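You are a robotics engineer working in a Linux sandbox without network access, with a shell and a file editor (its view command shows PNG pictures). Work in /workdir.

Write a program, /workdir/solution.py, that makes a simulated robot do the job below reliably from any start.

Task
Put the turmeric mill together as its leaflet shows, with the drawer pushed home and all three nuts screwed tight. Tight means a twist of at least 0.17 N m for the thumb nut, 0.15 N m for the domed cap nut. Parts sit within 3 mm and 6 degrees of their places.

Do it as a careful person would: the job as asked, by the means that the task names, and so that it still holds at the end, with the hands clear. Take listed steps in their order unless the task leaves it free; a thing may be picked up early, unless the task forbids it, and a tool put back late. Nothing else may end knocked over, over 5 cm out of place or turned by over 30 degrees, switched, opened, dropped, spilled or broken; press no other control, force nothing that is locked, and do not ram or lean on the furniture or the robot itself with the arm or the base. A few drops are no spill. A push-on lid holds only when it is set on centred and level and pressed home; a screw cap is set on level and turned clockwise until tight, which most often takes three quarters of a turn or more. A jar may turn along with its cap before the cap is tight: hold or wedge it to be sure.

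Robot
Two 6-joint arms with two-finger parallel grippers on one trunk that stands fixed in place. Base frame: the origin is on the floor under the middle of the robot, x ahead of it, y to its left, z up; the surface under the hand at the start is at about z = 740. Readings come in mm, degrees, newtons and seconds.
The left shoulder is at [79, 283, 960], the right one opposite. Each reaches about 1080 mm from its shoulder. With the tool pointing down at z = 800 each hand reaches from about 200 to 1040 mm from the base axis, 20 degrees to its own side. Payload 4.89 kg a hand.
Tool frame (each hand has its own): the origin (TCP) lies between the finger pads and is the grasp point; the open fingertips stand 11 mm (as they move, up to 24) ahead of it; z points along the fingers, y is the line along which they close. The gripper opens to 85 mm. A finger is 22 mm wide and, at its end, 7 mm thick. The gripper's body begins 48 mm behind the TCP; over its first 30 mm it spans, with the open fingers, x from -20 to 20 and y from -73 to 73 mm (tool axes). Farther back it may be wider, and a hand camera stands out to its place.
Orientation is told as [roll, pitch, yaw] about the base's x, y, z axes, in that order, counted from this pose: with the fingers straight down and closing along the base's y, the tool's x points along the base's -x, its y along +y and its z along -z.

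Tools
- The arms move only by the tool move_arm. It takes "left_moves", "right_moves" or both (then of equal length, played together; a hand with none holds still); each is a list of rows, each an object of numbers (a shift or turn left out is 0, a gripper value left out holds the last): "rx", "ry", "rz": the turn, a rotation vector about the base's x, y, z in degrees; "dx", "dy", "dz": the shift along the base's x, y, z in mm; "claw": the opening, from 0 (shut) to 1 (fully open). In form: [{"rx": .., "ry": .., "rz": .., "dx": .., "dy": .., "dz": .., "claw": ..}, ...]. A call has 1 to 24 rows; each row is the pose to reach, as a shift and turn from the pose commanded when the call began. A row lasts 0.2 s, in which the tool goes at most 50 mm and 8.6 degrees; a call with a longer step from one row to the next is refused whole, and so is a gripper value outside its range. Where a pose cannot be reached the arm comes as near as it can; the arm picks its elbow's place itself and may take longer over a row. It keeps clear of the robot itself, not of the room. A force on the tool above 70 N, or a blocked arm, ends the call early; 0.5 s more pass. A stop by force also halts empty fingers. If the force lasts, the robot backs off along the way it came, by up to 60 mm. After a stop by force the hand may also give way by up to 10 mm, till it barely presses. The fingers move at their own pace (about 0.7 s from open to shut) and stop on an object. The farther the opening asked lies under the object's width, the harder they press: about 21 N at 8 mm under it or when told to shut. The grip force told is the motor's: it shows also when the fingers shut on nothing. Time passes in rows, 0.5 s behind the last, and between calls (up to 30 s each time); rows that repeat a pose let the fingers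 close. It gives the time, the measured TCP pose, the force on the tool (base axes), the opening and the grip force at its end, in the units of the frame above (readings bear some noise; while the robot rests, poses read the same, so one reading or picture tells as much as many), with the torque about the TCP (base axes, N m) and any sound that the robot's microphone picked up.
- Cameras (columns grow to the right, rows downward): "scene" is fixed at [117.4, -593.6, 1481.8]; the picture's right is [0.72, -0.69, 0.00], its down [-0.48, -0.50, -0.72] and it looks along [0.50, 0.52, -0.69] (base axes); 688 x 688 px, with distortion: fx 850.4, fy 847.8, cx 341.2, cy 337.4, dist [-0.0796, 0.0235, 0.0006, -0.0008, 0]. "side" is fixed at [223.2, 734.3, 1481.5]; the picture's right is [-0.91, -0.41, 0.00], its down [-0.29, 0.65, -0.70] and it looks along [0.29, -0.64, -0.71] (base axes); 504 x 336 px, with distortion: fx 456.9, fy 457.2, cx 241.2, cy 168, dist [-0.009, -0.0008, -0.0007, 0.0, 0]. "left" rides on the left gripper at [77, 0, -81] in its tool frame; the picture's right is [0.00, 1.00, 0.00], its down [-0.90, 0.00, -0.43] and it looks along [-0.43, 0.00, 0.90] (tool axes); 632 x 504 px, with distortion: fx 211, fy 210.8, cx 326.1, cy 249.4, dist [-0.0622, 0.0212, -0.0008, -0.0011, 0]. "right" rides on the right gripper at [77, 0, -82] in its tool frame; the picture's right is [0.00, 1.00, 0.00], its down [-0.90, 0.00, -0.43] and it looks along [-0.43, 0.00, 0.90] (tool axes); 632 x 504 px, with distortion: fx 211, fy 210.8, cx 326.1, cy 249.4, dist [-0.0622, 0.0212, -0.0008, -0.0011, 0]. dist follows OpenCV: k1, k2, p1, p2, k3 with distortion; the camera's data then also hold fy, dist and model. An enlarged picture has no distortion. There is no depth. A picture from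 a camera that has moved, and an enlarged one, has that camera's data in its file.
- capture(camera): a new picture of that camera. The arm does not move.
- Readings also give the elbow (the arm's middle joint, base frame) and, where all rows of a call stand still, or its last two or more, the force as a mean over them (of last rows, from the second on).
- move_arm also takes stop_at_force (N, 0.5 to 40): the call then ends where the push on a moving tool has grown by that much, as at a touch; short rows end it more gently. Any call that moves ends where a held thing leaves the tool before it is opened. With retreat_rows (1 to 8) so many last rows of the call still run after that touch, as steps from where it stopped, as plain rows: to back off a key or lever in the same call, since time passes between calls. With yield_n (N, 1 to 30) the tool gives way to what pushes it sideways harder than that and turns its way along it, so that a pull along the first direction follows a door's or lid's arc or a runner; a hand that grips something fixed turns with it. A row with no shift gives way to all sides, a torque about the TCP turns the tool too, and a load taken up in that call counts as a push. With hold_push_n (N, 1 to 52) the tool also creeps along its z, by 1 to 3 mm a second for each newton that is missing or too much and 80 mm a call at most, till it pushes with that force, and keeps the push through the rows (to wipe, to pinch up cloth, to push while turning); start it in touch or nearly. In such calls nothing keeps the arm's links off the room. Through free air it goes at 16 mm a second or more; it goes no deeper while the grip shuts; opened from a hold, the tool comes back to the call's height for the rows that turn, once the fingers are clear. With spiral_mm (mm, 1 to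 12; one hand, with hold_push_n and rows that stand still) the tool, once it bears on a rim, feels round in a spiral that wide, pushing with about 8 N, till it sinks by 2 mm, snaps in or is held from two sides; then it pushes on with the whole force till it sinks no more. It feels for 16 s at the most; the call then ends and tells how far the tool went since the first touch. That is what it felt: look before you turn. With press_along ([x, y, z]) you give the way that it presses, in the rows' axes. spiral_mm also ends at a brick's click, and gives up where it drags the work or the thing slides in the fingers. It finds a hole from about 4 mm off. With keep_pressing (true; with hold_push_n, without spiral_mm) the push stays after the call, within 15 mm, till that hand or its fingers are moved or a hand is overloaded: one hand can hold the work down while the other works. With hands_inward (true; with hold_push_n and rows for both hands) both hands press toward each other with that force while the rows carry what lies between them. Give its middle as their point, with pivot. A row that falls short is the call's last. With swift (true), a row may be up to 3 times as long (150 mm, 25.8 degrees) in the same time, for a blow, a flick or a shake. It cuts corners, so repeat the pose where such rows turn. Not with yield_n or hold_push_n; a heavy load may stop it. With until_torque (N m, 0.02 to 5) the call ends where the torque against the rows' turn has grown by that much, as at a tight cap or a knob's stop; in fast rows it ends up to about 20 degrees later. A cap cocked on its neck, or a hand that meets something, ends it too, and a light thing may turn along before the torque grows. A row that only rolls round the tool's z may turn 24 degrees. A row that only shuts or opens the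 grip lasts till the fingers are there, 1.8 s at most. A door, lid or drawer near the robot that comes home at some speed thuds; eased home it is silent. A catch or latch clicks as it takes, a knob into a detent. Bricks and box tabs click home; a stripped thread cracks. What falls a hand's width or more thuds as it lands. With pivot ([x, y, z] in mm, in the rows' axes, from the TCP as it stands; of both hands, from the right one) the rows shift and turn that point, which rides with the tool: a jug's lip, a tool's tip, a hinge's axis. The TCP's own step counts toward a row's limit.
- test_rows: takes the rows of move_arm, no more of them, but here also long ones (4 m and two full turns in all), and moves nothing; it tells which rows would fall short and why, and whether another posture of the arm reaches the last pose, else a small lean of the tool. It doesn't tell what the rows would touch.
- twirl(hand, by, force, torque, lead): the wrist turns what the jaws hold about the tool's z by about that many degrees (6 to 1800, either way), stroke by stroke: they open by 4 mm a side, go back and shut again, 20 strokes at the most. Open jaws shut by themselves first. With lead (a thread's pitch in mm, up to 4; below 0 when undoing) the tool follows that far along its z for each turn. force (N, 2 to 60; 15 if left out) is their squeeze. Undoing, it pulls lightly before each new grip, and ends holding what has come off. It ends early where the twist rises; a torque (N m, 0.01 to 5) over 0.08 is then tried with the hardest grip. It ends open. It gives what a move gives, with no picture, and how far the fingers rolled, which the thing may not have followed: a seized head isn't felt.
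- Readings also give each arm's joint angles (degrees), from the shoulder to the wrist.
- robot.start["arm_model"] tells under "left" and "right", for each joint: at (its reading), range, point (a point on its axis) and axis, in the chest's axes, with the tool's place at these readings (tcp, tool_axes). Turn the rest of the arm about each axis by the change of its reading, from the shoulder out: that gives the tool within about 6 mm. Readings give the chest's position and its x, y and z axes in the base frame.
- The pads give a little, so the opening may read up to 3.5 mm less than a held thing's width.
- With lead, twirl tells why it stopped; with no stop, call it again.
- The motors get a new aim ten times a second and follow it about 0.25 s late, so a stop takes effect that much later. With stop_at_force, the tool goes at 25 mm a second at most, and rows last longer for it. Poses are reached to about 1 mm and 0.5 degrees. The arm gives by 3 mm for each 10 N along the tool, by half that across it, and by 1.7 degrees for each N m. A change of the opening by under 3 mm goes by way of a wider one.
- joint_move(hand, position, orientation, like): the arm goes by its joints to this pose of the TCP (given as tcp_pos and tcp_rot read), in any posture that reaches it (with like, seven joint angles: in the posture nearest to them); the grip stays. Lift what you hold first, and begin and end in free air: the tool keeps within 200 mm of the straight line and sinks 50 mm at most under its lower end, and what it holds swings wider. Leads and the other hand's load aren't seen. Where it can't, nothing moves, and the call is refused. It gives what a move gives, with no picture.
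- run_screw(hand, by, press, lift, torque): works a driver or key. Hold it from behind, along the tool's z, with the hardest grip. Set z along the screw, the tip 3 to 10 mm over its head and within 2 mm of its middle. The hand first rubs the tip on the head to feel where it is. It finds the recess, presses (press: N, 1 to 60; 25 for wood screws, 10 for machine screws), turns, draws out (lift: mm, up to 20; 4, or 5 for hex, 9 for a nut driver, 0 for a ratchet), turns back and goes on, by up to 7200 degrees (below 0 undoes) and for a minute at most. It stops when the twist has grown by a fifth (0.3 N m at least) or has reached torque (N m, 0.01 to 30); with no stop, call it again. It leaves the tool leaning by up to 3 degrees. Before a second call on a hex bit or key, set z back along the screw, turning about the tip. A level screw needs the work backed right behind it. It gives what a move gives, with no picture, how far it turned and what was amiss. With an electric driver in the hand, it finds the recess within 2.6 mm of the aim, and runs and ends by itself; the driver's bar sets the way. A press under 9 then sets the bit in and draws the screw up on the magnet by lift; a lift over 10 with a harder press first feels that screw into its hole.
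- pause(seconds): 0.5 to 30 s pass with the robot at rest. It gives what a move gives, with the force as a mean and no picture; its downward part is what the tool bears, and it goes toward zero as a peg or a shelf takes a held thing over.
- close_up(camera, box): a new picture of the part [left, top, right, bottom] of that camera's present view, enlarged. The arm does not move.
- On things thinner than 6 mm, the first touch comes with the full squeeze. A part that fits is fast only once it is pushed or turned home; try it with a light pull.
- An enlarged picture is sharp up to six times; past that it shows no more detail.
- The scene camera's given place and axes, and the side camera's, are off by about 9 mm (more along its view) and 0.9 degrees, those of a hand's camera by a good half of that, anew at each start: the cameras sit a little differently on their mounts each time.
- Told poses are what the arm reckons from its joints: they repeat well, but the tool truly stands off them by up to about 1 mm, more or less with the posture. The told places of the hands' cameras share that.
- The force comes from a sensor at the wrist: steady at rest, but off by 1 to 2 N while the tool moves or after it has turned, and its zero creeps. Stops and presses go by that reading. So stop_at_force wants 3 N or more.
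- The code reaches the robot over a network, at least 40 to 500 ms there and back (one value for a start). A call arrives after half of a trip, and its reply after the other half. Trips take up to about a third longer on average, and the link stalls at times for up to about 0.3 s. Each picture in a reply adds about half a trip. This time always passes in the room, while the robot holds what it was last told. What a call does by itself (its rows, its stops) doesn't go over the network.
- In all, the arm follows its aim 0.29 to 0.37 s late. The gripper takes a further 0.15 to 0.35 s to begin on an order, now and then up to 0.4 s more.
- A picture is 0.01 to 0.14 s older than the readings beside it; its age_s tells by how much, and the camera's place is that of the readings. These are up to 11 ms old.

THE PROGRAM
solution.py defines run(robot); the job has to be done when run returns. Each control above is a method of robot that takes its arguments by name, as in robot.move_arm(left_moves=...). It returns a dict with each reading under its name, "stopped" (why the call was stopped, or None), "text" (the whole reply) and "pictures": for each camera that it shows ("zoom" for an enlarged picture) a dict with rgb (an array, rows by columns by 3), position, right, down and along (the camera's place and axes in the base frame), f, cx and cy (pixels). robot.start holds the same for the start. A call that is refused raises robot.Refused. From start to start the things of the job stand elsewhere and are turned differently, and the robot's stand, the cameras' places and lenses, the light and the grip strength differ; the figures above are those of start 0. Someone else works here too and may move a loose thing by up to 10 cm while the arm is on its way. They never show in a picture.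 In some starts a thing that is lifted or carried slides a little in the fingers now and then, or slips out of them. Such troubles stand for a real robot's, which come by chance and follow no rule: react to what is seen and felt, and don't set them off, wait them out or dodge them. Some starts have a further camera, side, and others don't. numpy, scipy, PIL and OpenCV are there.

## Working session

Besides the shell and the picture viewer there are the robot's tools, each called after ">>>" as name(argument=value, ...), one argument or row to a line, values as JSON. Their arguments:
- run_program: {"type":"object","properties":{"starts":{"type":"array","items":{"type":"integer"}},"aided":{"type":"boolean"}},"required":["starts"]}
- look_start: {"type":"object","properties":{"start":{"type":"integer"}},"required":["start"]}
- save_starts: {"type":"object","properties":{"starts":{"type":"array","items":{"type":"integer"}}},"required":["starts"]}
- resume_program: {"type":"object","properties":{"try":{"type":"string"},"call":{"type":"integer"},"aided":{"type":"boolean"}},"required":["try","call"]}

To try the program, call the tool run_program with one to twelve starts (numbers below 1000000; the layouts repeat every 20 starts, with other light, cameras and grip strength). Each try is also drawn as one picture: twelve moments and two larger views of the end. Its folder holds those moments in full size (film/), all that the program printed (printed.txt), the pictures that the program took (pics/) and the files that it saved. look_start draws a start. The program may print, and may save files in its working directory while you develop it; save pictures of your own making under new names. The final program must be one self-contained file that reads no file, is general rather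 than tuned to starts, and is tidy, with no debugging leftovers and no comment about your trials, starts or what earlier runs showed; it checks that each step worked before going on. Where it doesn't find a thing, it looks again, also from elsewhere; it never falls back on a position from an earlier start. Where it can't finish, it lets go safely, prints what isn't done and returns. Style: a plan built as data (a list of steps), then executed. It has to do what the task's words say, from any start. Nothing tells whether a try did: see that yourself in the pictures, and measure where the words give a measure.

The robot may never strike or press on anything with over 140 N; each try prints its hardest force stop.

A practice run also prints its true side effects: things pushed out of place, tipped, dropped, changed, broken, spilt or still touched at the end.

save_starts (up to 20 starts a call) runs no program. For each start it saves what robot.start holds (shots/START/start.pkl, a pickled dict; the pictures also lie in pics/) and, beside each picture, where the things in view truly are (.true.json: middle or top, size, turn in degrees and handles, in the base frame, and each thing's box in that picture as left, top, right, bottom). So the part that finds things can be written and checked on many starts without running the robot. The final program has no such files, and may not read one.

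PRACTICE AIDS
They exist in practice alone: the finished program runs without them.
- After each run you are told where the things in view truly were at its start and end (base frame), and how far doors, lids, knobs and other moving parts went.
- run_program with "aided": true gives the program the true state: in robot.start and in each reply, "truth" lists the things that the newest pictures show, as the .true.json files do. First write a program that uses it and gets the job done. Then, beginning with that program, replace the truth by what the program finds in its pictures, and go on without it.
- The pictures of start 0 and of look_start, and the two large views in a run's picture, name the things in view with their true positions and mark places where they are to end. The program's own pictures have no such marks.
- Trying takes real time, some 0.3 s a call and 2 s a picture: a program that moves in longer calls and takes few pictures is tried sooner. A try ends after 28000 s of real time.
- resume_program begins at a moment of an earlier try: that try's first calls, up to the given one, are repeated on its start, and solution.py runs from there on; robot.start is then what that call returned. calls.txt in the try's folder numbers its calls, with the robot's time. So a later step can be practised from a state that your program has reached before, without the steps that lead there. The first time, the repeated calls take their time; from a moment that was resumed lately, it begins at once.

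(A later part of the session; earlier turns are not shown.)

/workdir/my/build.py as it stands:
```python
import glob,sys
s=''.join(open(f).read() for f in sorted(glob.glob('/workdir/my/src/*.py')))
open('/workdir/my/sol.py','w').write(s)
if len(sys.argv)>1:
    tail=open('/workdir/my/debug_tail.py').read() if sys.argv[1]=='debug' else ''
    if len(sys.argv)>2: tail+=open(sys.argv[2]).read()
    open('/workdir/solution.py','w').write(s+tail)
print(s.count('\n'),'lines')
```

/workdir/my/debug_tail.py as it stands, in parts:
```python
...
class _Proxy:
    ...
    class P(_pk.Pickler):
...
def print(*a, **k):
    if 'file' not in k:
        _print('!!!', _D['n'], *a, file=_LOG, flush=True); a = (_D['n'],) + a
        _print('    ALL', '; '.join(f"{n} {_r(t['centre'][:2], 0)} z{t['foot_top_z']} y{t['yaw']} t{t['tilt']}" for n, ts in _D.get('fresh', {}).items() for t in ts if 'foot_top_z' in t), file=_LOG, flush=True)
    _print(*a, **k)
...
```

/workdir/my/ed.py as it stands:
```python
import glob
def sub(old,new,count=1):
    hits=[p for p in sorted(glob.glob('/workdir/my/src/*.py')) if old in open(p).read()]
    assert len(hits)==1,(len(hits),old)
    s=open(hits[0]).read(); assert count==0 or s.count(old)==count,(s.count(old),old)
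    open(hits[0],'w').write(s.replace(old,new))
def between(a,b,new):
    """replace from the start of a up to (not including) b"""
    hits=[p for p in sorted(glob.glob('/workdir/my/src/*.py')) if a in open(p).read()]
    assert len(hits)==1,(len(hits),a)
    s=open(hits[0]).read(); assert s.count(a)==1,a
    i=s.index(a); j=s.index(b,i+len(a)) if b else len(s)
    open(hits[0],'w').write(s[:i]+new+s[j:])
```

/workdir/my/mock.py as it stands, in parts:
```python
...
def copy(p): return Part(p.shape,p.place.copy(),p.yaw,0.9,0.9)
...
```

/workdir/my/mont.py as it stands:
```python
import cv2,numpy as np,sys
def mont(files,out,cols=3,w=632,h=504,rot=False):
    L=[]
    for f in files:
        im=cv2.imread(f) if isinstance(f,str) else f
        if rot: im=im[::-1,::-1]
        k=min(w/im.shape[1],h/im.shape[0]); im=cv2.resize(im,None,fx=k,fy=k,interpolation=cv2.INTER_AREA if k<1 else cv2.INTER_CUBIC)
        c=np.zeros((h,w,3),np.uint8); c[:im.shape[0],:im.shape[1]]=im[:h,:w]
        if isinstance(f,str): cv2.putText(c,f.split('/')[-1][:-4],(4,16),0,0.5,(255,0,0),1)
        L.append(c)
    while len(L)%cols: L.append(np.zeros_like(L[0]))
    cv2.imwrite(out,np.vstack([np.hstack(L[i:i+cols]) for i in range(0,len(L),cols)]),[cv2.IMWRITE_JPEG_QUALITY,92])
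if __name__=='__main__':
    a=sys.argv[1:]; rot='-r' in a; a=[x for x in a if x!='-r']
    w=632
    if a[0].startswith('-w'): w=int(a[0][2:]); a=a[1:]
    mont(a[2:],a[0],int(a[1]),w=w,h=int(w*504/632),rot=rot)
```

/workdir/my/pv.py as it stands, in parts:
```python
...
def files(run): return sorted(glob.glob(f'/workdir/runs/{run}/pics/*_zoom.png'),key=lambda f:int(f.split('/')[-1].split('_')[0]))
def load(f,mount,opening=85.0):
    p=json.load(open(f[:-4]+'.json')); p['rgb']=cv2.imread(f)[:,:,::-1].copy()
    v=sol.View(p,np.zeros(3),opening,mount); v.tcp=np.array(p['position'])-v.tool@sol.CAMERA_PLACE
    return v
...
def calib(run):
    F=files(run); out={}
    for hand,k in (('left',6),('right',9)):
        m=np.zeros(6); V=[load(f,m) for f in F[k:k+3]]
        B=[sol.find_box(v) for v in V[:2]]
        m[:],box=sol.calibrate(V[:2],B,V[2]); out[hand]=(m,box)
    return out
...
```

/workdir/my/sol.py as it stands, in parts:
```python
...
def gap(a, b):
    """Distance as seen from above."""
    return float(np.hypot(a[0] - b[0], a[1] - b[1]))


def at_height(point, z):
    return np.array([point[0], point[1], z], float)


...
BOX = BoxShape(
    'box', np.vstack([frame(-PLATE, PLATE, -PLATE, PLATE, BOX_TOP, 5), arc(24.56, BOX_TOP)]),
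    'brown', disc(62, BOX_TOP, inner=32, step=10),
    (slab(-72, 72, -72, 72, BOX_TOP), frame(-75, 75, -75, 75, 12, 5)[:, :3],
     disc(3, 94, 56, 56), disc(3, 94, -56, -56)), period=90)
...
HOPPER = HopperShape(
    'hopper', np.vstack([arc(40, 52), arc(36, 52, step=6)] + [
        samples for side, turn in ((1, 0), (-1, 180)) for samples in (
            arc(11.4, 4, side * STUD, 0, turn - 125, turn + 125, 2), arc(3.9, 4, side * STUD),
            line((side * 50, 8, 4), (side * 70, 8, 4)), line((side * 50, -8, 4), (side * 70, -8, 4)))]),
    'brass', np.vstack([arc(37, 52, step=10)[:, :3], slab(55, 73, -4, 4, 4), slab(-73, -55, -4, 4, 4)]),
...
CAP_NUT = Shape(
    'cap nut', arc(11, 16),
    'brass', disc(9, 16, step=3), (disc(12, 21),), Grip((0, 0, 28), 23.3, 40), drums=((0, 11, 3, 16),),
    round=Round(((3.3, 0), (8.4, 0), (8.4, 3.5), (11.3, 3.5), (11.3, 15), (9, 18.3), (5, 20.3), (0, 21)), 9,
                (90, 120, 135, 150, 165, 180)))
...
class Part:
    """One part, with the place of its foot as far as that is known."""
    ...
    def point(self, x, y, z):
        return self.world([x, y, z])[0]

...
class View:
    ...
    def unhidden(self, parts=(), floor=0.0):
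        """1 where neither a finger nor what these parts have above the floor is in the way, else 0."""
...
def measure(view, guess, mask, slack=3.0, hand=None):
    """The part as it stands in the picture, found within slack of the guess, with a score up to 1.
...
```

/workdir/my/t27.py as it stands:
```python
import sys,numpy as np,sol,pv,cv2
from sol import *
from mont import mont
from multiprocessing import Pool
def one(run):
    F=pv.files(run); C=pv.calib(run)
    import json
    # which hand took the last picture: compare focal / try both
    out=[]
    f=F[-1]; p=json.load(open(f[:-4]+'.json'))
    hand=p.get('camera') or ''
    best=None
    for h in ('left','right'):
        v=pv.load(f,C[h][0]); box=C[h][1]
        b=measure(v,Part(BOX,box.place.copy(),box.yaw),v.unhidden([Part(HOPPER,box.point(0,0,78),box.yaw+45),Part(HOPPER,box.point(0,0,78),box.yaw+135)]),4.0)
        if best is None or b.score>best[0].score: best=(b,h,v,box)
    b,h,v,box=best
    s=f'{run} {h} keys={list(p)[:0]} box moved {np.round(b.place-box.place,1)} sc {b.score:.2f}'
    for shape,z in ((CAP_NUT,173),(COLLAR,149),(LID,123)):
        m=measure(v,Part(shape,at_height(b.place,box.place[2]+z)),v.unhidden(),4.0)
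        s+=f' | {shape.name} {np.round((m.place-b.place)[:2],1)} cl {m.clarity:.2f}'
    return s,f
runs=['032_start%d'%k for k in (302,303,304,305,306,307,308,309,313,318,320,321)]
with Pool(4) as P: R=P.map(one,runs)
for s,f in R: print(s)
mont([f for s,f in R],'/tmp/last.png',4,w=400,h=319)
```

>>> resume_program(
  try="032_start320",
  call=400,
  aided=true,
)

```text
start 320: the program ran to its end; ended at 874 s after 13 calls; force stops 0; side effects: none; picture: runs/034_start320/film.png
truly, at the start (base frame, mm): mill box middle [568.0, -17.0, 787.0], turned -97.0 degrees; mill drawer middle [603.0, 161.0, 761.0], turned -9.0 degrees; ring burr middle [437.0, 213.0, 755.0], turned 56.0 degrees; burr shaft middle [729.0, 121.0, 803.0], turned -95.0 degrees; mill hopper middle [541.0, -196.0, 766.0], turned -96.0 degrees; hopper lid middle [547.0, 312.0, 753.0], turned 160.0 degrees; grind collar middle [708.0, 204.0, 746.0], turned -127.0 degrees; mill crank middle [701.0, -150.0, 758.0], turned 114.0 degrees; thumb nut middle [357.0, -22.0, 748.0], turned 46.0 degrees; thumb nut middle [415.0, -140.0, 748.0], turned 44.0 degrees; domed cap nut middle [446.0, 17.0, 750.0], turned -54.0 degrees; day turntable middle [590.0, -425.0, 767.0], turned -90.0 degrees; mill leaflet middle [874.0, -99.0, 873.0], turned -92.0 degrees; bearing ring middle [725.0, -515.0, 746.0], turned -90.0 degrees
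truly, at the end (base frame, mm): mill box middle [568.0, -18.0, 787.0], turned -97.0 degrees; mill drawer middle [537.0, -14.0, 773.0], turned -97.0 degrees; ring burr middle [569.0, -17.0, 815.0], turned 49.0 degrees; burr shaft middle [568.0, -17.0, 863.0], turned 78.0 degrees; mill hopper middle [568.0, -17.0, 844.0], turned -97.0 degrees; hopper lid middle [568.0, -18.0, 876.0], turned 154.0 degrees; grind collar middle [568.0, -18.0, 896.0], turned -133.0 degrees; mill crank middle [564.0, -56.0, 922.0], turned -96.0 degrees; thumb nut middle [617.0, -80.0, 830.0], turned -131.0 degrees; thumb nut middle [519.0, 45.0, 830.0], turned 19.0 degrees; domed cap nut middle [568.0, -18.0, 924.0], turned 93.0 degrees; day turntable middle [590.0, -425.0, 767.0], turned -90.0 degrees; carousel foot middle [590.0, -640.0, 815.0], turned -90.0 degrees; bearing ring middle [725.0, -515.0, 746.0], turned -90.0 degrees; column sleeve middle [722.0, -592.0, 764.0], turned -90.0 degrees; ginger shot bottle middle [615.0, -768.0, 782.0], turned -99.0 degrees
413 The mill is put together.
```

```bash
cd /workdir/my; python3 build.py plain; cat > t29.py <<'E'
import sys,numpy as np,sol,pv,cv2,json,glob,os
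from sol import *
from multiprocessing import Pool
def one(run):
  try:
    F=pv.files(run); C=pv.calib(run); s=run
    for f in F[-4:]:
        best=None
        for h in ('left','right'):
            v=pv.load(f,C[h][0],85.0); box=C[h][1]
            if abs(v.tcp[2]-box.place[2]-290)>4 or gap(v.tcp,box.place)>6: continue
            b=measure(v,Part(BOX,box.place.copy(),box.yaw),v.unhidden([Part(HOPPER,box.point(0,0,78),box.yaw+45),Part(HOPPER,box.point(0,0,78),box.yaw+135)]),4.0)
            m=measure(v,Part(CAP_NUT,at_height(b.place,box.place[2]+173)),v.unhidden(),4.0)
            k=-np.linalg.norm(b.place-box.place)+3*b.score
            if best is None or k>best[0]: best=(k,h,m,b)
        if best:
            k,h,m,b=best
            s+=f' | {h[0]} {gap(m.place,b.place):.1f} cl {m.clarity:.2f} b {b.score:.2f}'
    return s
  except Exception as e: return run+repr(e)
runs=[os.path.basename(d) for d in sorted(glob.glob('/workdir/runs/03[02]_*'))]
with Pool(4) as P:
    for s in P.map(one,runs): print(s)
E
time python3 t29.py; awk 'length>120' ../solution.py | wc -l; python3 -m pyflakes ../solution.py 2>/dev/null | head; diff ../runs/032_start302/solution.py ../solution.py
```

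```text
2106 lines
030_start110 | r 0.2 cl 0.81 b 0.93 | r 0.6 cl 0.85 b 0.92
030_start111 | r 0.7 cl 0.81 b 0.83 | r 0.6 cl 0.98 b 0.86 | r 0.3 cl 0.81 b 0.85
030_start112 | l 1.3 cl 0.85 b 0.95 | l 1.5 cl 0.89 b 0.96
030_start113 | r 1.2 cl 0.87 b 0.89 | r 0.5 cl 0.83 b 0.96
030_start114 | l 1.9 cl 0.82 b 0.96 | l 1.8 cl 0.84 b 0.95
030_start115 | r 1.1 cl 0.86 b 0.95 | r 1.8 cl 0.94 b 0.95
030_start116 | r 0.4 cl 0.80 b 0.95 | r 1.0 cl 0.98 b 0.94 | r 0.8 cl 0.77 b 0.93
030_start117 | r 0.3 cl 0.87 b 0.94 | r 1.3 cl 0.89 b 0.94 | r 1.6 cl 0.88 b 0.94
030_start118 | r 1.0 cl 0.92 b 0.87 | r 0.8 cl 0.93 b 0.90 | r 1.0 cl 0.92 b 0.87 | r 0.9 cl 0.93 b 0.88
030_start119 | r 0.9 cl 0.86 b 0.95 | r 0.6 cl 0.82 b 0.85 | r 0.6 cl 0.81 b 0.85
030_start120
030_start121 | r 0.9 cl 0.87 b 0.89 | r 1.1 cl 0.89 b 0.91 | r 1.0 cl 0.89 b 0.88 | r 1.1 cl 0.89 b 0.88
032_start302 | r 0.2 cl 0.84 b 0.84 | r 2.5 cl 0.84 b 0.84
032_start303 | r 0.3 cl 0.88 b 0.93 | r 0.5 cl 0.95 b 0.91
032_start304 | r 0.8 cl 0.78 b 0.89 | r 1.0 cl 0.78 b 0.88 | r 0.7 cl 0.66 b 0.91
032_start305 | r 1.2 cl 0.68 b 0.95 | r 1.3 cl 0.90 b 0.95 | r 1.0 cl 0.86 b 0.95
032_start306 | r 0.3 cl 0.88 b 0.92 | r 0.8 cl 0.90 b 0.91
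032_start307 | l 0.9 cl 0.84 b 0.88 | l 0.8 cl 0.86 b 0.93
032_start308 | r 0.1 cl 0.86 b 0.92 | r 0.8 cl 0.91 b 0.95
032_start309 | r 0.6 cl 0.94 b 0.95 | r 1.0 cl 0.86 b 0.87 | r 1.0 cl 0.86 b 0.88
032_start313 | r 0.8 cl 0.82 b 0.94 | r 0.9 cl 0.86 b 0.96
032_start318 | r 0.5 cl 0.93 b 0.96 | r 0.9 cl 0.95 b 0.95
032_start320 | r 0.3 cl 0.84 b 0.85 | r 2.2 cl 0.96 b 0.89
032_start321 | r 0.6 cl 0.84 b 0.94 | r 0.8 cl 0.91 b 0.93 | r 1.0 cl 0.83 b 0.93
0
1999,2000c1999,2000
<     def measure_crank(self, arm, crank):
<         """Looks down on the fitted crank, from more sides if need be, and notes which way it points."""
---
>     def measure_crank(self, arm, crank, nut):
>         """Looks down on the fitted crank, from more sides if need be, and notes its heading and its nut's place."""
2006a2007
>             self.track_box(arm, view)
2010,2011c2011,2013
<             if (seen.score > 0.3 or seen.clarity > 0.7) and gap(seen.place, crank.place) < 4:
<                 crank.yaw = seen.yaw
---
>             top = measure(view, Part(CAP_NUT, at_height(self.box.place, nut.place[2])), mask, 4.0)
>             if (seen.score > 0.3 or seen.clarity > 0.7) and top.clarity > 0.4 and gap(seen.place, crank.place) < 4:
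>                 crank.yaw, nut.place = seen.yaw, top.place
2016c2018
<         """Swings the crank, which turns freely with the shaft and the tight nut, to where the leaflet shows it."""
---
>         """Swings the crank by its tight nut to where the leaflet shows it, and sets the shaft upright in its play."""
2018,2020c2020,2023
<         crank, arm = self.seated[seat], min(self.arms, key=lambda arm: arm.parked)
<         for _ in range(6):
<             self.measure_crank(arm, crank)
---
>         crank, nut = self.seated[seat], self.seated[thread.seat]
>         arm = min(self.arms, key=lambda arm: arm.parked)
>         for lean in (1.6, 1.6, 1.6, 1.6, 2.2, 2.8, 2.8):
>             self.measure_crank(arm, crank, nut)
2022c2025
<             if abs(miss) < 1.5:
---
>             if abs(miss) < 1.5 and gap(nut.place, self.box.place) < lean:
2027c2030,2031
<             arm.roll(replace(arm.aim, yaw=arm.aim.yaw - swing), 0, max(abs(swing) / 20, 4.0))
---
>             end = Pose(at_height(self.box.place, arm.aim.place[2]), arm.aim.yaw - swing)
>             arm.roll(end, 0, max(abs(swing) / 20, 4.0))
real	0m24.847s
user	0m43.815s
sys	0m3.009s
```

```bash
cd /workdir/my; python3 - <<'E'
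from ed import sub
sub("        for lean in (1.6, 1.6, 1.6, 1.6, 2.2, 2.8, 2.8):\n","        for lean in SHAFT_LEANS:\n")
sub("SEARCH_OFFSETS = [np.zeros(3)] +","SHAFT_LEANS = (1.6, 1.6, 1.6, 1.6, 2.2, 2.8, 2.8)    # how far the cap nut may stand off the axis, look by look\nSEARCH_OFFSETS = [np.zeros(3)] +")
sub("the crank does not point the right way","the crank does not come to its place")
E
python3 build.py plain; python3 -c "import sol; print(sol.SHAFT_LEANS, len(sol.PLAN))"; awk 'length>120' ../solution.py | wc -l; grep -c "DEBUG" ../solution.py; rm -rf src_run035; cp -r src src_run035
```

```text
2107 lines
(1.6, 1.6, 1.6, 1.6, 2.2, 2.8, 2.8) 16
0
0
```

>>> run_program(
  starts=[400,402,410,411,412,414,415,416,417,419],
)

```text
start 400: the program ran to its end; ended at 1000 s after 412 calls; force stops 0; side effects: none; picture: runs/035_start400/film.png
truly, at the start (base frame, mm): mill box middle [568.0, -17.0, 787.0], turned -97.0 degrees; mill drawer middle [603.0, 161.0, 761.0], turned -9.0 degrees; ring burr middle [437.0, 213.0, 755.0], turned 56.0 degrees; burr shaft middle [729.0, 121.0, 803.0], turned -95.0 degrees; mill hopper middle [541.0, -196.0, 766.0], turned -96.0 degrees; hopper lid middle [547.0, 312.0, 753.0], turned 160.0 degrees; grind collar middle [708.0, 204.0, 746.0], turned -127.0 degrees; mill crank middle [701.0, -150.0, 758.0], turned 114.0 degrees; thumb nut middle [357.0, -22.0, 748.0], turned 46.0 degrees; thumb nut middle [415.0, -140.0, 748.0], turned 44.0 degrees; domed cap nut middle [446.0, 17.0, 750.0], turned -54.0 degrees; mill leaflet middle [874.0, -99.0, 873.0], turned -92.0 degrees; day turntable middle [590.0, -425.0, 767.0], turned -90.0 degrees
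truly, at the end (base frame, mm): mill box middle [568.0, -17.0, 787.0], turned -97.0 degrees; mill drawer middle [537.0, -14.0, 773.0], turned -97.0 degrees; ring burr middle [569.0, -17.0, 815.0], turned 44.0 degrees; burr shaft middle [569.0, -18.0, 863.0], turned 87.0 degrees; mill hopper middle [568.0, -18.0, 844.0], turned -97.0 degrees; hopper lid middle [568.0, -18.0, 876.0], turned 154.0 degrees; grind collar middle [569.0, -18.0, 896.0], turned -123.0 degrees; mill crank middle [565.0, -55.0, 922.0], turned -97.0 degrees; thumb nut middle [519.0, 45.0, 830.0], turned 21.0 degrees; thumb nut middle [617.0, -80.0, 830.0], turned -156.0 degrees; domed cap nut middle [569.0, -18.0, 924.0], turned 27.0 degrees; day turntable middle [590.0, -425.0, 767.0], turned -90.0 degrees; carousel foot middle [590.0, -640.0, 815.0], turned -90.0 degrees; bearing ring middle [725.0, -515.0, 746.0], turned -90.0 degrees; column sleeve middle [722.0, -592.0, 764.0], turned -90.0 degrees; ginger shot bottle middle [615.0, -768.0, 782.0], turned -99.0 degrees
Could not screw the second thumb nut tight: the thumb nut has slipped out of the fingers.
Could not screw the cap nut tight: the cap nut has slid in the fingers.
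The mill is put together.

start 402: the program ran to its end; ended at 856 s after 386 calls; force stops 0; side effects: none; picture: runs/035_start402/film.png
truly, at the start (base frame, mm): mill box middle [649.0, -73.0, 787.0], turned -92.0 degrees; mill drawer middle [523.0, 79.0, 761.0], turned -103.0 degrees; ring burr middle [790.0, -34.0, 755.0], turned 120.0 degrees; burr shaft middle [730.0, 87.0, 803.0], turned -88.0 degrees; mill hopper middle [708.0, -275.0, 766.0], turned -93.0 degrees; hopper lid middle [552.0, 232.0, 753.0], turned -168.0 degrees; grind collar middle [802.0, 108.0, 746.0], turned -23.0 degrees; mill crank middle [830.0, -215.0, 758.0], turned -113.0 degrees; thumb nut middle [495.0, -290.0, 748.0], turned -5.0 degrees; thumb nut middle [561.0, -223.0, 748.0], turned -71.0 degrees; domed cap nut middle [510.0, -116.0, 750.0], turned -145.0 degrees; day turntable middle [690.0, -475.0, 767.0], turned -90.0 degrees; bearing ring middle [825.0, -565.0, 746.0], turned -90.0 degrees; column sleeve middle [822.0, -642.0, 764.0], turned -90.0 degrees; carousel foot middle [690.0, -690.0, 815.0], turned -90.0 degrees
truly, at the end (base frame, mm): mill box middle [649.0, -74.0, 787.0], turned -92.0 degrees; mill drawer middle [617.0, -73.0, 773.0], turned -92.0 degrees; ring burr middle [650.0, -73.0, 815.0], turned 118.0 degrees; burr shaft middle [650.0, -74.0, 863.0], turned 85.0 degrees; mill hopper middle [649.0, -73.0, 844.0], turned -92.0 degrees; hopper lid middle [649.0, -74.0, 876.0], turned -171.0 degrees; grind collar middle [649.0, -74.0, 896.0], turned -26.0 degrees; mill crank middle [647.0, -112.0, 922.0], turned -93.0 degrees; thumb nut middle [595.0, -15.0, 830.0], turned -6.0 degrees; thumb nut middle [703.0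, -132.0, 830.0], turned 112.0 degrees; domed cap nut middle [650.0, -74.0, 924.0], turned -66.0 degrees; day turntable middle [690.0, -475.0, 767.0], turned -90.0 degrees; carousel foot middle [690.0, -690.0, 815.0], turned -90.0 degrees
The mill is put together.

start 410: the program ran to its end; ended at 939 s after 436 calls; force stops 0; side effects: none; picture: runs/035_start410/film.png
truly, at the start (base frame, mm): mill box middle [459.0, -49.0, 787.0], turned 72.0 degrees; mill drawer middle [642.0, 54.0, 761.0], turned 113.0 degrees; ring burr middle [786.0, 136.0, 755.0], turned -92.0 degrees; burr shaft middle [751.0, 47.0, 803.0], turned -110.0 degrees; mill hopper middle [623.0, -314.0, 766.0], turned -82.0 degrees; hopper lid middle [508.0, 151.0, 753.0], turned 16.0 degrees; grind collar middle [653.0, -53.0, 746.0], turned 177.0 degrees; mill crank middle [746.0, -321.0, 758.0], turned -80.0 degrees; thumb nut middle [440.0, -268.0, 748.0], turned 99.0 degrees; thumb nut middle [535.0, -457.0, 748.0], turned 31.0 degrees; domed cap nut middle [488.0, -375.0, 750.0], turned -119.0 degrees; day turntable middle [690.0, -525.0, 767.0], turned -90.0 degrees; carousel foot middle [690.0, -740.0, 815.0], turned -90.0 degrees
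truly, at the end (base frame, mm): mill box middle [459.0, -49.0, 787.0], turned 72.0 degrees; mill drawer middle [489.0, -59.0, 773.0], turned 72.0 degrees; ring burr middle [459.0, -49.0, 815.0], turned -95.0 degrees; burr shaft middle [459.0, -48.0, 863.0], turned -107.0 degrees; mill hopper middle [458.0, -49.0, 844.0], turned -107.0 degrees; hopper lid middle [459.0, -49.0, 876.0], turned 13.0 degrees; grind collar middle [459.0, -48.0, 896.0], turned -48.0 degrees; mill crank middle [471.0, -12.0, 922.0], turned 71.0 degrees; thumb nut middle [495.0, -119.0, 830.0], turned -97.0 degrees; thumb nut middle [422.0, 21.0, 830.0], turned -11.0 degrees; domed cap nut middle [459.0, -48.0, 924.0], turned 168.0 degrees; day turntable middle [690.0, -525.0, 767.0], turned -90.0 degrees
Could not put the collar on: the collar did not go in.
The mill is put together.

start 411: the program ran to its end; ended at 840 s after 375 calls; force stops 0; side effects: none; picture: runs/035_start411/film.png
truly, at the start (base frame, mm): mill box middle [569.0, 34.0, 787.0], turned -102.0 degrees; mill drawer middle [493.0, 203.0, 761.0], turned -92.0 degrees; ring burr middle [717.0, 242.0, 755.0], turned -78.0 degrees; burr shaft middle [654.0, 212.0, 803.0], turned -105.0 degrees; mill hopper middle [598.0, -158.0, 766.0], turned -77.0 degrees; hopper lid middle [458.0, 313.0, 753.0], turned -79.0 degrees; grind collar middle [587.0, 301.0, 746.0], turned 89.0 degrees; mill crank middle [729.0, -110.0, 758.0], turned -69.0 degrees; thumb nut middle [340.0, 76.0, 748.0], turned 46.0 degrees; thumb nut middle [730.0, 20.0, 748.0], turned -18.0 degrees; domed cap nut middle [452.0, -146.0, 750.0], turned 106.0 degrees; day turntable middle [590.0, -375.0, 767.0], turned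 -90.0 degrees
truly, at the end (base frame, mm): mill box middle [569.0, 34.0, 787.0], turned -103.0 degrees; mill drawer middle [538.0, 41.0, 773.0], turned -103.0 degrees; ring burr middle [570.0, 35.0, 815.0], turned -75.0 degrees; burr shaft middle [569.0, 34.0, 863.0], turned 77.0 degrees; mill hopper middle [569.0, 35.0, 844.0], turned -103.0 degrees; hopper lid middle [569.0, 34.0, 876.0], turned -76.0 degrees; grind collar middle [569.0, 34.0, 896.0], turned 91.0 degrees; mill crank middle [561.0, -3.0, 922.0], turned -103.0 degrees; thumb nut middle [612.0, -33.0, 830.0], turned -105.0 degrees; thumb nut middle [527.0, 101.0, 830.0], turned -19.0 degrees; domed cap nut middle [569.0, 34.0, 924.0], turned -157.0 degrees; day turntable middle [590.0, -375.0, 767.0], turned -90.0 degrees; carousel foot middle [590.0, -590.0, 815.0], turned -90.0 degrees; column sleeve middle [722.0, -542.0, 764.0], turned -90.0 degrees; ginger shot bottle middle [615.0, -718.0, 782.0], turned -99.0 degrees; bearing ring middle [725.0, -465.0, 746.0], turned -90.0 degrees
Could not stand the burr shaft in it: the burr shaft has slipped out of the fingers.
The mill is put together.

start 412: the program ran to its end; ended at 788 s after 390 calls; force stops 0; side effects: none; picture: runs/035_start412/film.png
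truly, at the start (base frame, mm): mill box middle [631.0, -42.0, 787.0], turned -90.0 degrees; mill drawer middle [610.0, 131.0, 761.0], turned -84.0 degrees; ring burr middle [628.0, 227.0, 755.0], turned 112.0 degrees; burr shaft middle [745.0, 4.0, 803.0], turned -113.0 degrees; mill hopper middle [619.0, -230.0, 766.0], turned -94.0 degrees; hopper lid middle [755.0, 305.0, 753.0], turned 66.0 degrees; grind collar middle [724.0, 97.0, 746.0], turned 22.0 degrees; mill crank middle [770.0, -106.0, 758.0], turned -64.0 degrees; thumb nut middle [417.0, -94.0, 748.0], turned 3.0 degrees; thumb nut middle [477.0, 30.0, 748.0], turned 63.0 degrees; domed cap nut middle [410.0, 43.0, 750.0], turned -87.0 degrees; mill leaflet middle [924.0, -15.0, 873.0], turned -90.0 degrees; day turntable middle [640.0, -425.0, 767.0], turned -90.0 degrees
truly, at the end (base frame, mm): mill box middle [630.0, -42.0, 787.0], turned -90.0 degrees; mill drawer middle [599.0, -42.0, 773.0], turned -90.0 degrees; ring burr middle [631.0, -42.0, 815.0], turned 111.0 degrees; burr shaft middle [630.0, -42.0, 863.0], turned -149.0 degrees; mill hopper middle [630.0, -42.0, 844.0], turned -90.0 degrees; hopper lid middle [631.0, -43.0, 876.0], turned 69.0 degrees; grind collar middle [631.0, -43.0, 896.0], turned 21.0 degrees; mill crank middle [630.0, -81.0, 922.0], turned -89.0 degrees; thumb nut middle [575.0, 14.0, 830.0], turned 8.0 degrees; thumb nut middle [686.0, -99.0, 830.0], turned -114.0 degrees; domed cap nut middle [630.0, -42.0, 924.0], turned -53.0 degrees; day turntable middle [640.0, -425.0, 767.0], turned -90.0 degrees; carousel foot middle [640.0, -640.0, 815.0], turned -90.0 degrees; bearing ring middle [775.0, -515.0, 746.0], turned -90.0 degrees
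The mill is put together.

start 414: the program ran to its end; ended at 1024 s after 421 calls; force stops 0; side effects: none; picture: runs/035_start414/film.png
truly, at the start (base frame, mm): mill box middle [507.0, 39.0, 787.0], turned -85.0 degrees; mill drawer middle [562.0, 329.0, 761.0], turned 105.0 degrees; ring burr middle [531.0, 174.0, 755.0], turned -19.0 degrees; burr shaft middle [708.0, 246.0, 803.0], turned -56.0 degrees; mill hopper middle [682.0, -89.0, 766.0], turned -96.0 degrees; hopper lid middle [747.0, 355.0, 753.0], turned 120.0 degrees; grind collar middle [822.0, 172.0, 746.0], turned 80.0 degrees; mill crank middle [814.0, -67.0, 758.0], turned 104.0 degrees; thumb nut middle [852.0, -168.0, 748.0], turned 127.0 degrees; thumb nut middle [752.0, 80.0, 748.0], turned 122.0 degrees; domed cap nut middle [642.0, 36.0, 750.0], turned 131.0 degrees; day turntable middle [690.0, -325.0, 767.0], turned -90.0 degrees; bearing ring middle [825.0, -415.0, 746.0], turned -90.0 degrees; carousel foot middle [690.0, -540.0, 815.0], turned -90.0 degrees
truly, at the end (base frame, mm): mill box middle [507.0, 38.0, 787.0], turned -85.0 degrees; mill drawer middle [475.0, 36.0, 773.0], turned -85.0 degrees; ring burr middle [506.0, 38.0, 815.0], turned -14.0 degrees; burr shaft middle [506.0, 39.0, 863.0], turned -22.0 degrees; mill hopper middle [507.0, 39.0, 844.0], turned -85.0 degrees; hopper lid middle [506.0, 38.0, 876.0], turned 125.0 degrees; grind collar middle [506.0, 38.0, 896.0], turned 75.0 degrees; mill crank middle [510.0, 0.0, 922.0], turned -85.0 degrees; thumb nut middle [446.0, 89.0, 830.0], turned 128.0 degrees; thumb nut middle [567.0, -12.0, 830.0], turned -11.0 degrees; domed cap nut middle [506.0, 39.0, 924.0], turned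 -122.0 degrees; carousel foot middle [690.0, -540.0, 815.0], turned -90.0 degrees; day turntable middle [690.0, -325.0, 767.0], turned -90.0 degrees; ginger shot bottle middle [715.0, -668.0, 782.0], turned -99.0 degrees
Could not slide the drawer in: the drawer has slid in the fingers.
Could not screw the second thumb nut tight: the thumb nut has slipped out of the fingers.
Could not put the crank on: the crank has slipped out of the fingers.
The mill is put together.

start 415: the program ran to its end; ended at 833 s after 394 calls; force stops 0; side effects: none; picture: runs/035_start415/film.png
truly, at the start (base frame, mm): mill box middle [619.0, -29.0, 787.0], turned 178.0 degrees; mill drawer middle [681.0, 165.0, 761.0], turned -65.0 degrees; ring burr middle [586.0, 317.0, 755.0], turned -75.0 degrees; burr shaft middle [787.0, 126.0, 803.0], turned -65.0 degrees; mill hopper middle [658.0, -218.0, 766.0], turned -95.0 degrees; hopper lid middle [518.0, 188.0, 753.0], turned -36.0 degrees; grind collar middle [799.0, 15.0, 746.0], turned -94.0 degrees; mill crank middle [817.0, -82.0, 758.0], turned -78.0 degrees; thumb nut middle [739.0, -77.0, 748.0], turned 43.0 degrees; thumb nut middle [792.0, -247.0, 748.0], turned 145.0 degrees; domed cap nut middle [467.0, -95.0, 750.0], turned 51.0 degrees; day turntable middle [690.0, -425.0, 767.0], turned -90.0 degrees; bearing ring middle [825.0, -515.0, 746.0], turned -90.0 degrees
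truly, at the end (base frame, mm): mill box middle [618.0, -29.0, 787.0], turned 178.0 degrees; mill drawer middle [619.0, 3.0, 773.0], turned 178.0 degrees; ring burr middle [618.0, -29.0, 815.0], turned -77.0 degrees; burr shaft middle [618.0, -30.0, 863.0], turned -9.0 degrees; mill hopper middle [618.0, -28.0, 844.0], turned 178.0 degrees; hopper lid middle [618.0, -29.0, 876.0], turned -38.0 degrees; grind collar middle [618.0, -29.0, 896.0], turned -97.0 degrees; mill crank middle [580.0, -29.0, 922.0], turned 178.0 degrees; thumb nut middle [676.0, 25.0, 830.0], turned 103.0 degrees; thumb nut middle [560.0, -83.0, 830.0], turned -148.0 degrees; domed cap nut middle [618.0, -30.0, 924.0], turned 107.0 degrees; day turntable middle [690.0, -425.0, 767.0], turned -90.0 degrees; carousel foot middle [690.0, -640.0, 815.0], turned -90.0 degrees
The mill is put together.

start 416: the program ran to its end; ended at 1065 s after 447 calls; force stops 0; side effects: none; picture: runs/035_start416/film.png
truly, at the start (base frame, mm): mill box middle [619.0, 119.0, 787.0], turned -101.0 degrees; mill drawer middle [518.0, 280.0, 761.0], turned 87.0 degrees; ring burr middle [716.0, 282.0, 755.0], turned 18.0 degrees; burr shaft middle [748.0, 202.0, 803.0], turned -75.0 degrees; mill hopper middle [606.0, -97.0, 766.0], turned -115.0 degrees; hopper lid middle [720.0, 417.0, 753.0], turned 53.0 degrees; grind collar middle [419.0, 162.0, 746.0], turned -64.0 degrees; mill crank middle [751.0, -84.0, 758.0], turned -85.0 degrees; thumb nut middle [444.0, 52.0, 748.0], turned 97.0 degrees; thumb nut middle [418.0, 6.0, 748.0], turned 8.0 degrees; domed cap nut middle [469.0, -253.0, 750.0], turned -9.0 degrees; day turntable middle [640.0, -325.0, 767.0],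 turned -90.0 degrees; bearing ring middle [775.0, -415.0, 746.0], turned -90.0 degrees; column sleeve middle [772.0, -492.0, 764.0], turned -90.0 degrees; carousel foot middle [640.0, -540.0, 815.0], turned -90.0 degrees; carousel leaflet middle [939.0, -540.0, 873.0], turned -90.0 degrees
truly, at the end (base frame, mm): mill box middle [619.0, 119.0, 787.0], turned -102.0 degrees; mill drawer middle [588.0, 125.0, 773.0], turned -102.0 degrees; ring burr middle [619.0, 118.0, 815.0], turned 21.0 degrees; burr shaft middle [618.0, 119.0, 863.0], turned 80.0 degrees; mill hopper middle [619.0, 119.0, 844.0], turned -102.0 degrees; hopper lid middle [619.0, 119.0, 876.0], turned 56.0 degrees; grind collar middle [618.0, 118.0, 896.0], turned -65.0 degrees; mill crank middle [610.0, 81.0, 922.0], turned -101.0 degrees; thumb nut middle [662.0, 53.0, 830.0], turned -70.0 degrees; thumb nut middle [575.0, 185.0, 830.0], turned 45.0 degrees; domed cap nut middle [618.0, 119.0, 924.0], turned 88.0 degrees; carousel foot middle [640.0, -540.0, 815.0], turned -90.0 degrees; day turntable middle [640.0, -325.0, 767.0], turned -90.0 degrees; ginger shot bottle middle [665.0, -668.0, 782.0], turned -99.0 degrees; column sleeve middle [772.0, -492.0, 764.0], turned -90.0 degrees; turmeric shot bottle middle [665.0, -736.0, 782.0], turned -88.0 degrees
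Could not put the lid on: the lid has slipped out of the fingers.
Could not put the crank on: the crank has slipped out of the fingers.
The mill is put together.

start 417: the program ran to its end; ended at 952 s after 422 calls; force stops 0; side effects: none; picture: runs/035_start417/film.png
truly, at the start (base frame, mm): mill box middle [631.0, -19.0, 787.0], turned -86.0 degrees; mill drawer middle [633.0, 289.0, 761.0], turned 168.0 degrees; ring burr middle [497.0, 101.0, 755.0], turned 112.0 degrees; burr shaft middle [643.0, 133.0, 803.0], turned -75.0 degrees; mill hopper middle [631.0, -223.0, 766.0], turned -81.0 degrees; hopper lid middle [763.0, 309.0, 753.0], turned 45.0 degrees; grind collar middle [455.0, 190.0, 746.0], turned -119.0 degrees; mill crank middle [759.0, -146.0, 758.0], turned -89.0 degrees; thumb nut middle [745.0, 21.0, 748.0], turned 7.0 degrees; thumb nut middle [745.0, -254.0, 748.0], turned 178.0 degrees; domed cap nut middle [503.0, -95.0, 750.0], turned -52.0 degrees; day turntable middle [640.0, -425.0, 767.0], turned -90.0 degrees
truly, at the end (base frame, mm): mill box middle [631.0, -19.0, 787.0], turned -87.0 degrees; mill drawer middle [599.0, -20.0, 773.0], turned -87.0 degrees; ring burr middle [630.0, -19.0, 815.0], turned 115.0 degrees; burr shaft middle [631.0, -18.0, 863.0], turned 94.0 degrees; mill hopper middle [630.0, -18.0, 844.0], turned -87.0 degrees; hopper lid middle [631.0, -18.0, 876.0], turned 46.0 degrees; grind collar middle [631.0, -18.0, 896.0], turned -116.0 degrees; mill crank middle [634.0, -56.0, 922.0], turned -87.0 degrees; thumb nut middle [690.0, -71.0, 830.0], turned -177.0 degrees; thumb nut middle [571.0, 34.0, 830.0], turned -176.0 degrees; domed cap nut middle [631.0, -18.0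, 924.0], turned 101.0 degrees; day turntable middle [640.0, -425.0, 767.0], turned -90.0 degrees; carousel foot middle [640.0, -640.0, 815.0], turned -90.0 degrees; bearing ring middle [775.0, -515.0, 746.0], turned -90.0 degrees; column sleeve middle [772.0, -592.0, 764.0], turned -90.0 degrees
The mill is put together.

start 419: the program ran to its end; ended at 872 s after 400 calls; force stops 0; side effects: none; picture: runs/035_start419/film.png
truly, at the start (base frame, mm): mill box middle [682.0, -16.0, 787.0], turned -88.0 degrees; mill drawer middle [869.0, 235.0, 761.0], turned 20.0 degrees; ring burr middle [577.0, 130.0, 755.0], turned 18.0 degrees; burr shaft middle [753.0, 110.0, 803.0], turned -118.0 degrees; mill hopper middle [689.0, -268.0, 766.0], turned -105.0 degrees; hopper lid middle [641.0, 276.0, 753.0], turned -107.0 degrees; grind collar middle [435.0, 146.0, 746.0], turned -148.0 degrees; mill crank middle [830.0, -252.0, 758.0], turned -93.0 degrees; thumb nut middle [770.0, -146.0, 748.0], turned 166.0 degrees; thumb nut middle [529.0, -254.0, 748.0], turned 140.0 degrees; domed cap nut middle [460.0, -170.0, 750.0], turned -19.0 degrees; day turntable middle [690.0, -475.0, 767.0], turned -90.0 degrees
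truly, at the end (base frame, mm): mill box middle [682.0, -16.0, 787.0], turned -88.0 degrees; mill drawer middle [650.0, -18.0, 773.0], turned -88.0 degrees; ring burr middle [681.0, -16.0, 815.0], turned 20.0 degrees; burr shaft middle [682.0, -16.0, 863.0], turned 30.0 degrees; mill hopper middle [681.0, -15.0, 844.0], turned -87.0 degrees; hopper lid middle [682.0, -16.0, 876.0], turned -105.0 degrees; grind collar middle [682.0, -16.0, 896.0], turned -145.0 degrees; mill crank middle [684.0, -55.0, 922.0], turned -88.0 degrees; thumb nut middle [623.0, 38.0, 830.0], turned 178.0 degrees; thumb nut middle [740.0, -70.0, 830.0], turned -59.0 degrees; domed cap nut middle [682.0, -16.0, 924.0], turned 88.0 degrees; day turntable middle [690.0, -475.0, 767.0], turned -90.0 degrees; carousel foot middle [690.0, -690.0, 815.0], turned -90.0 degrees
The mill is put together.
```

```bash
cd /workdir/my; sed -i "s/^runs=.*/runs=['035_start%d'%k for k in (400,402,410,411,412,414,415,416,417,419)]/; s/'\/tmp\/last.png',4,w=400,h=319/'\/tmp\/last35.png',5,w=320,h=255/" t27.py; python3 t27.py | sed 's/keys=\[\] //' ; cd ..; cmp solution.py runs/035_start400/solution.py && echo same; grep -n -i "debug\|truth\|pickle\|imwrite\|imread\|start [0-9]\|run [0-9]\|trial" solution.py; sed -n 1,30p solution.py
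```

```text
035_start400 right box moved [-0.6 -0.8  0. ] sc 0.95 | cap nut [0.8 0. ] cl 0.95 | collar [-0.1  0.2] cl 0.70 | lid [-0.3  0.1] cl 0.59
035_start402 right box moved [ 0.  -0.2  0. ] sc 0.86 | cap nut [ 0.6 -0.5] cl 0.82 | collar [ 0.  -0.3] cl 0.67 | lid [ 0.4 -0.1] cl 0.59
035_start410 right box moved [-0.2 -0.3  0. ] sc 0.88 | cap nut [0.4 0.5] cl 0.82 | collar [0.3 0.5] cl 0.75 | lid [0.2 0.3] cl 0.57
035_start411 right box moved [-0.7 -0.3  0. ] sc 0.90 | cap nut [-0.6  0.1] cl 0.98 | collar [-0.7  0. ] cl 0.72 | lid [-0.7  0.3] cl 0.56
035_start412 left box moved [-0.3  0.   0. ] sc 0.95 | cap nut [ 0.1 -0.2] cl 0.82 | collar [ 0.6 -0.5] cl 0.72 | lid [ 0.8 -0.5] cl 0.58
035_start414 left box moved [0.1 0.1 0. ] sc 0.95 | cap nut [-0.4  0. ] cl 0.90 | collar [-0.4 -0.5] cl 0.70 | lid [-0.4 -0.3] cl 0.53
035_start415 right box moved [-0.5  1.1  0. ] sc 0.92 | cap nut [ 0.9 -0.8] cl 0.94 | collar [ 0.2 -0.4] cl 0.59 | lid [ 0.2 -0.4] cl 0.56
035_start416 right box moved [-0.7 -0.1  0. ] sc 0.95 | cap nut [ 0.1 -0.1] cl 0.81 | collar [ 0.3 -0.4] cl 0.66 | lid [ 3.6 -0.5] cl 0.47
035_start417 right box moved [-0.1 -0.1  0. ] sc 0.91 | cap nut [0.6 0.3] cl 0.88 | collar [-0.2  0.5] cl 0.65 | lid [0.2 0.6] cl 0.56
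035_start419 right box moved [-0.4  0.5  0. ] sc 0.94 | cap nut [ 1.7 -0.4] cl 0.79 | collar [ 0.8 -0.3] cl 0.60 | lid [0.6 0. ] cl 0.50
same
"""Puts the turmeric mill together with two arms, guided by the hands' cameras and wrist sensors.

Lengths are in mm, angles in degrees, and heights are counted from the table top.
"""
from dataclasses import dataclass, replace
from functools import cache, cached_property
from itertools import islice, pairwise

import cv2
import numpy as np
from scipy.optimize import least_squares
from scipy.spatial import cKDTree
from scipy.spatial.transform import Rotation

TABLE = 740.0
UP = np.array([0.0, 0.0, 1.0])


class Trouble(Exception):
    """A step did not work, and may be tried again."""


class Missing(Trouble):
    """A part cannot be found, or cannot be taken where it lies."""


# ---------------------------------------------------------------- geometry

def heading(angle):
    return np.array([np.cos(np.radians(angle)), np.sin(np.radians(angle)), 0.0])
```

View /tmp/last35.png

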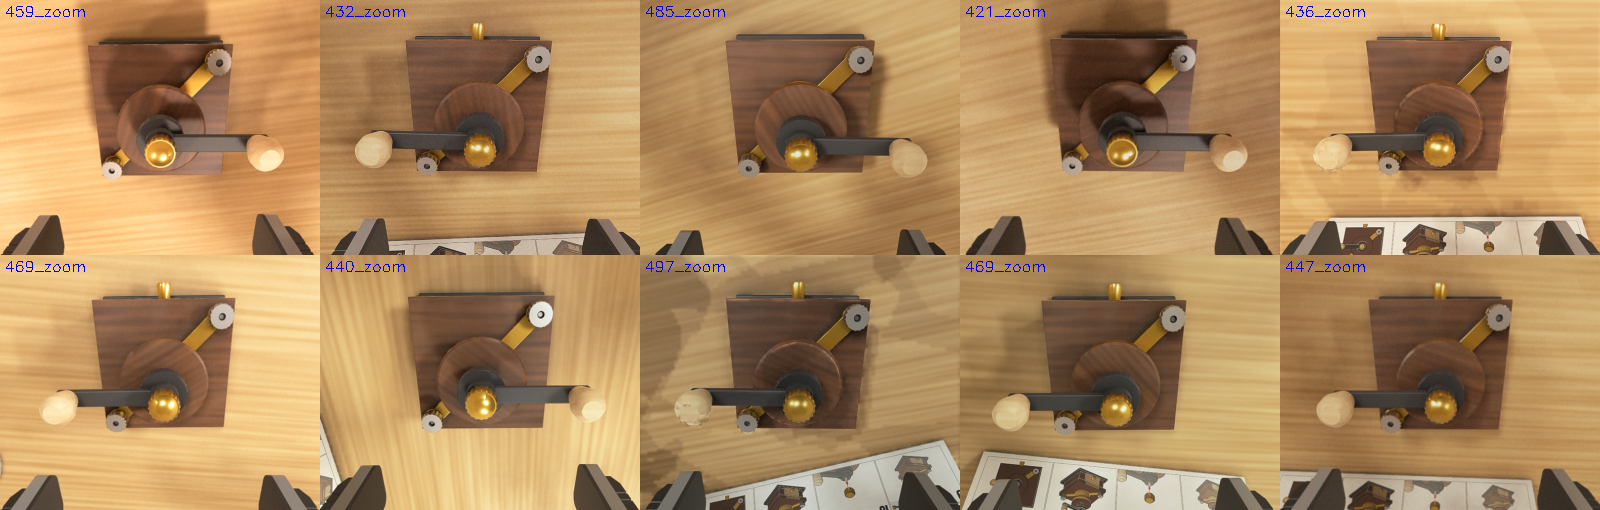

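View /workdir/runs/035_start414/film.png

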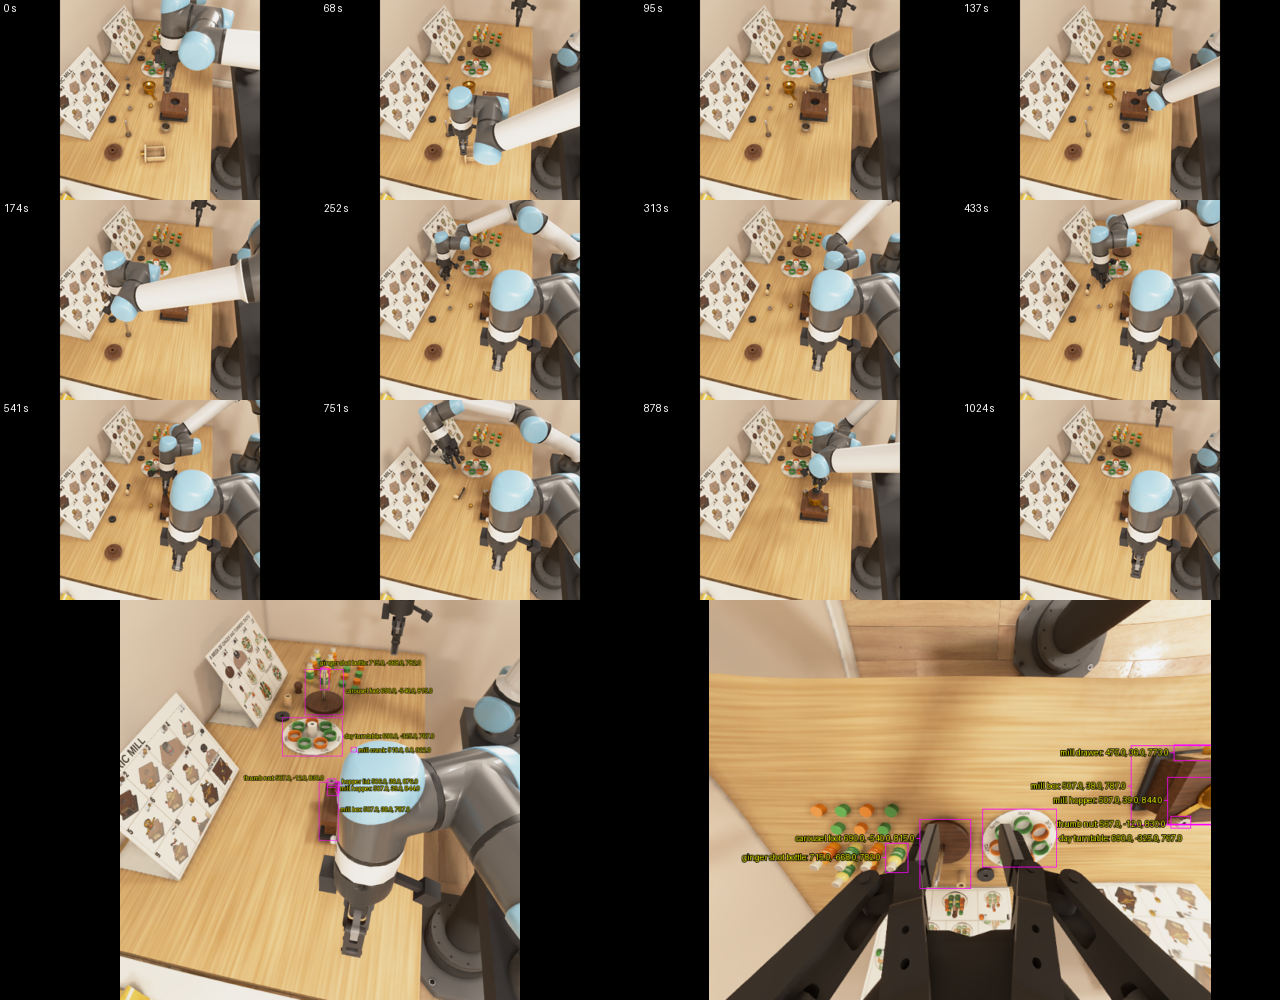

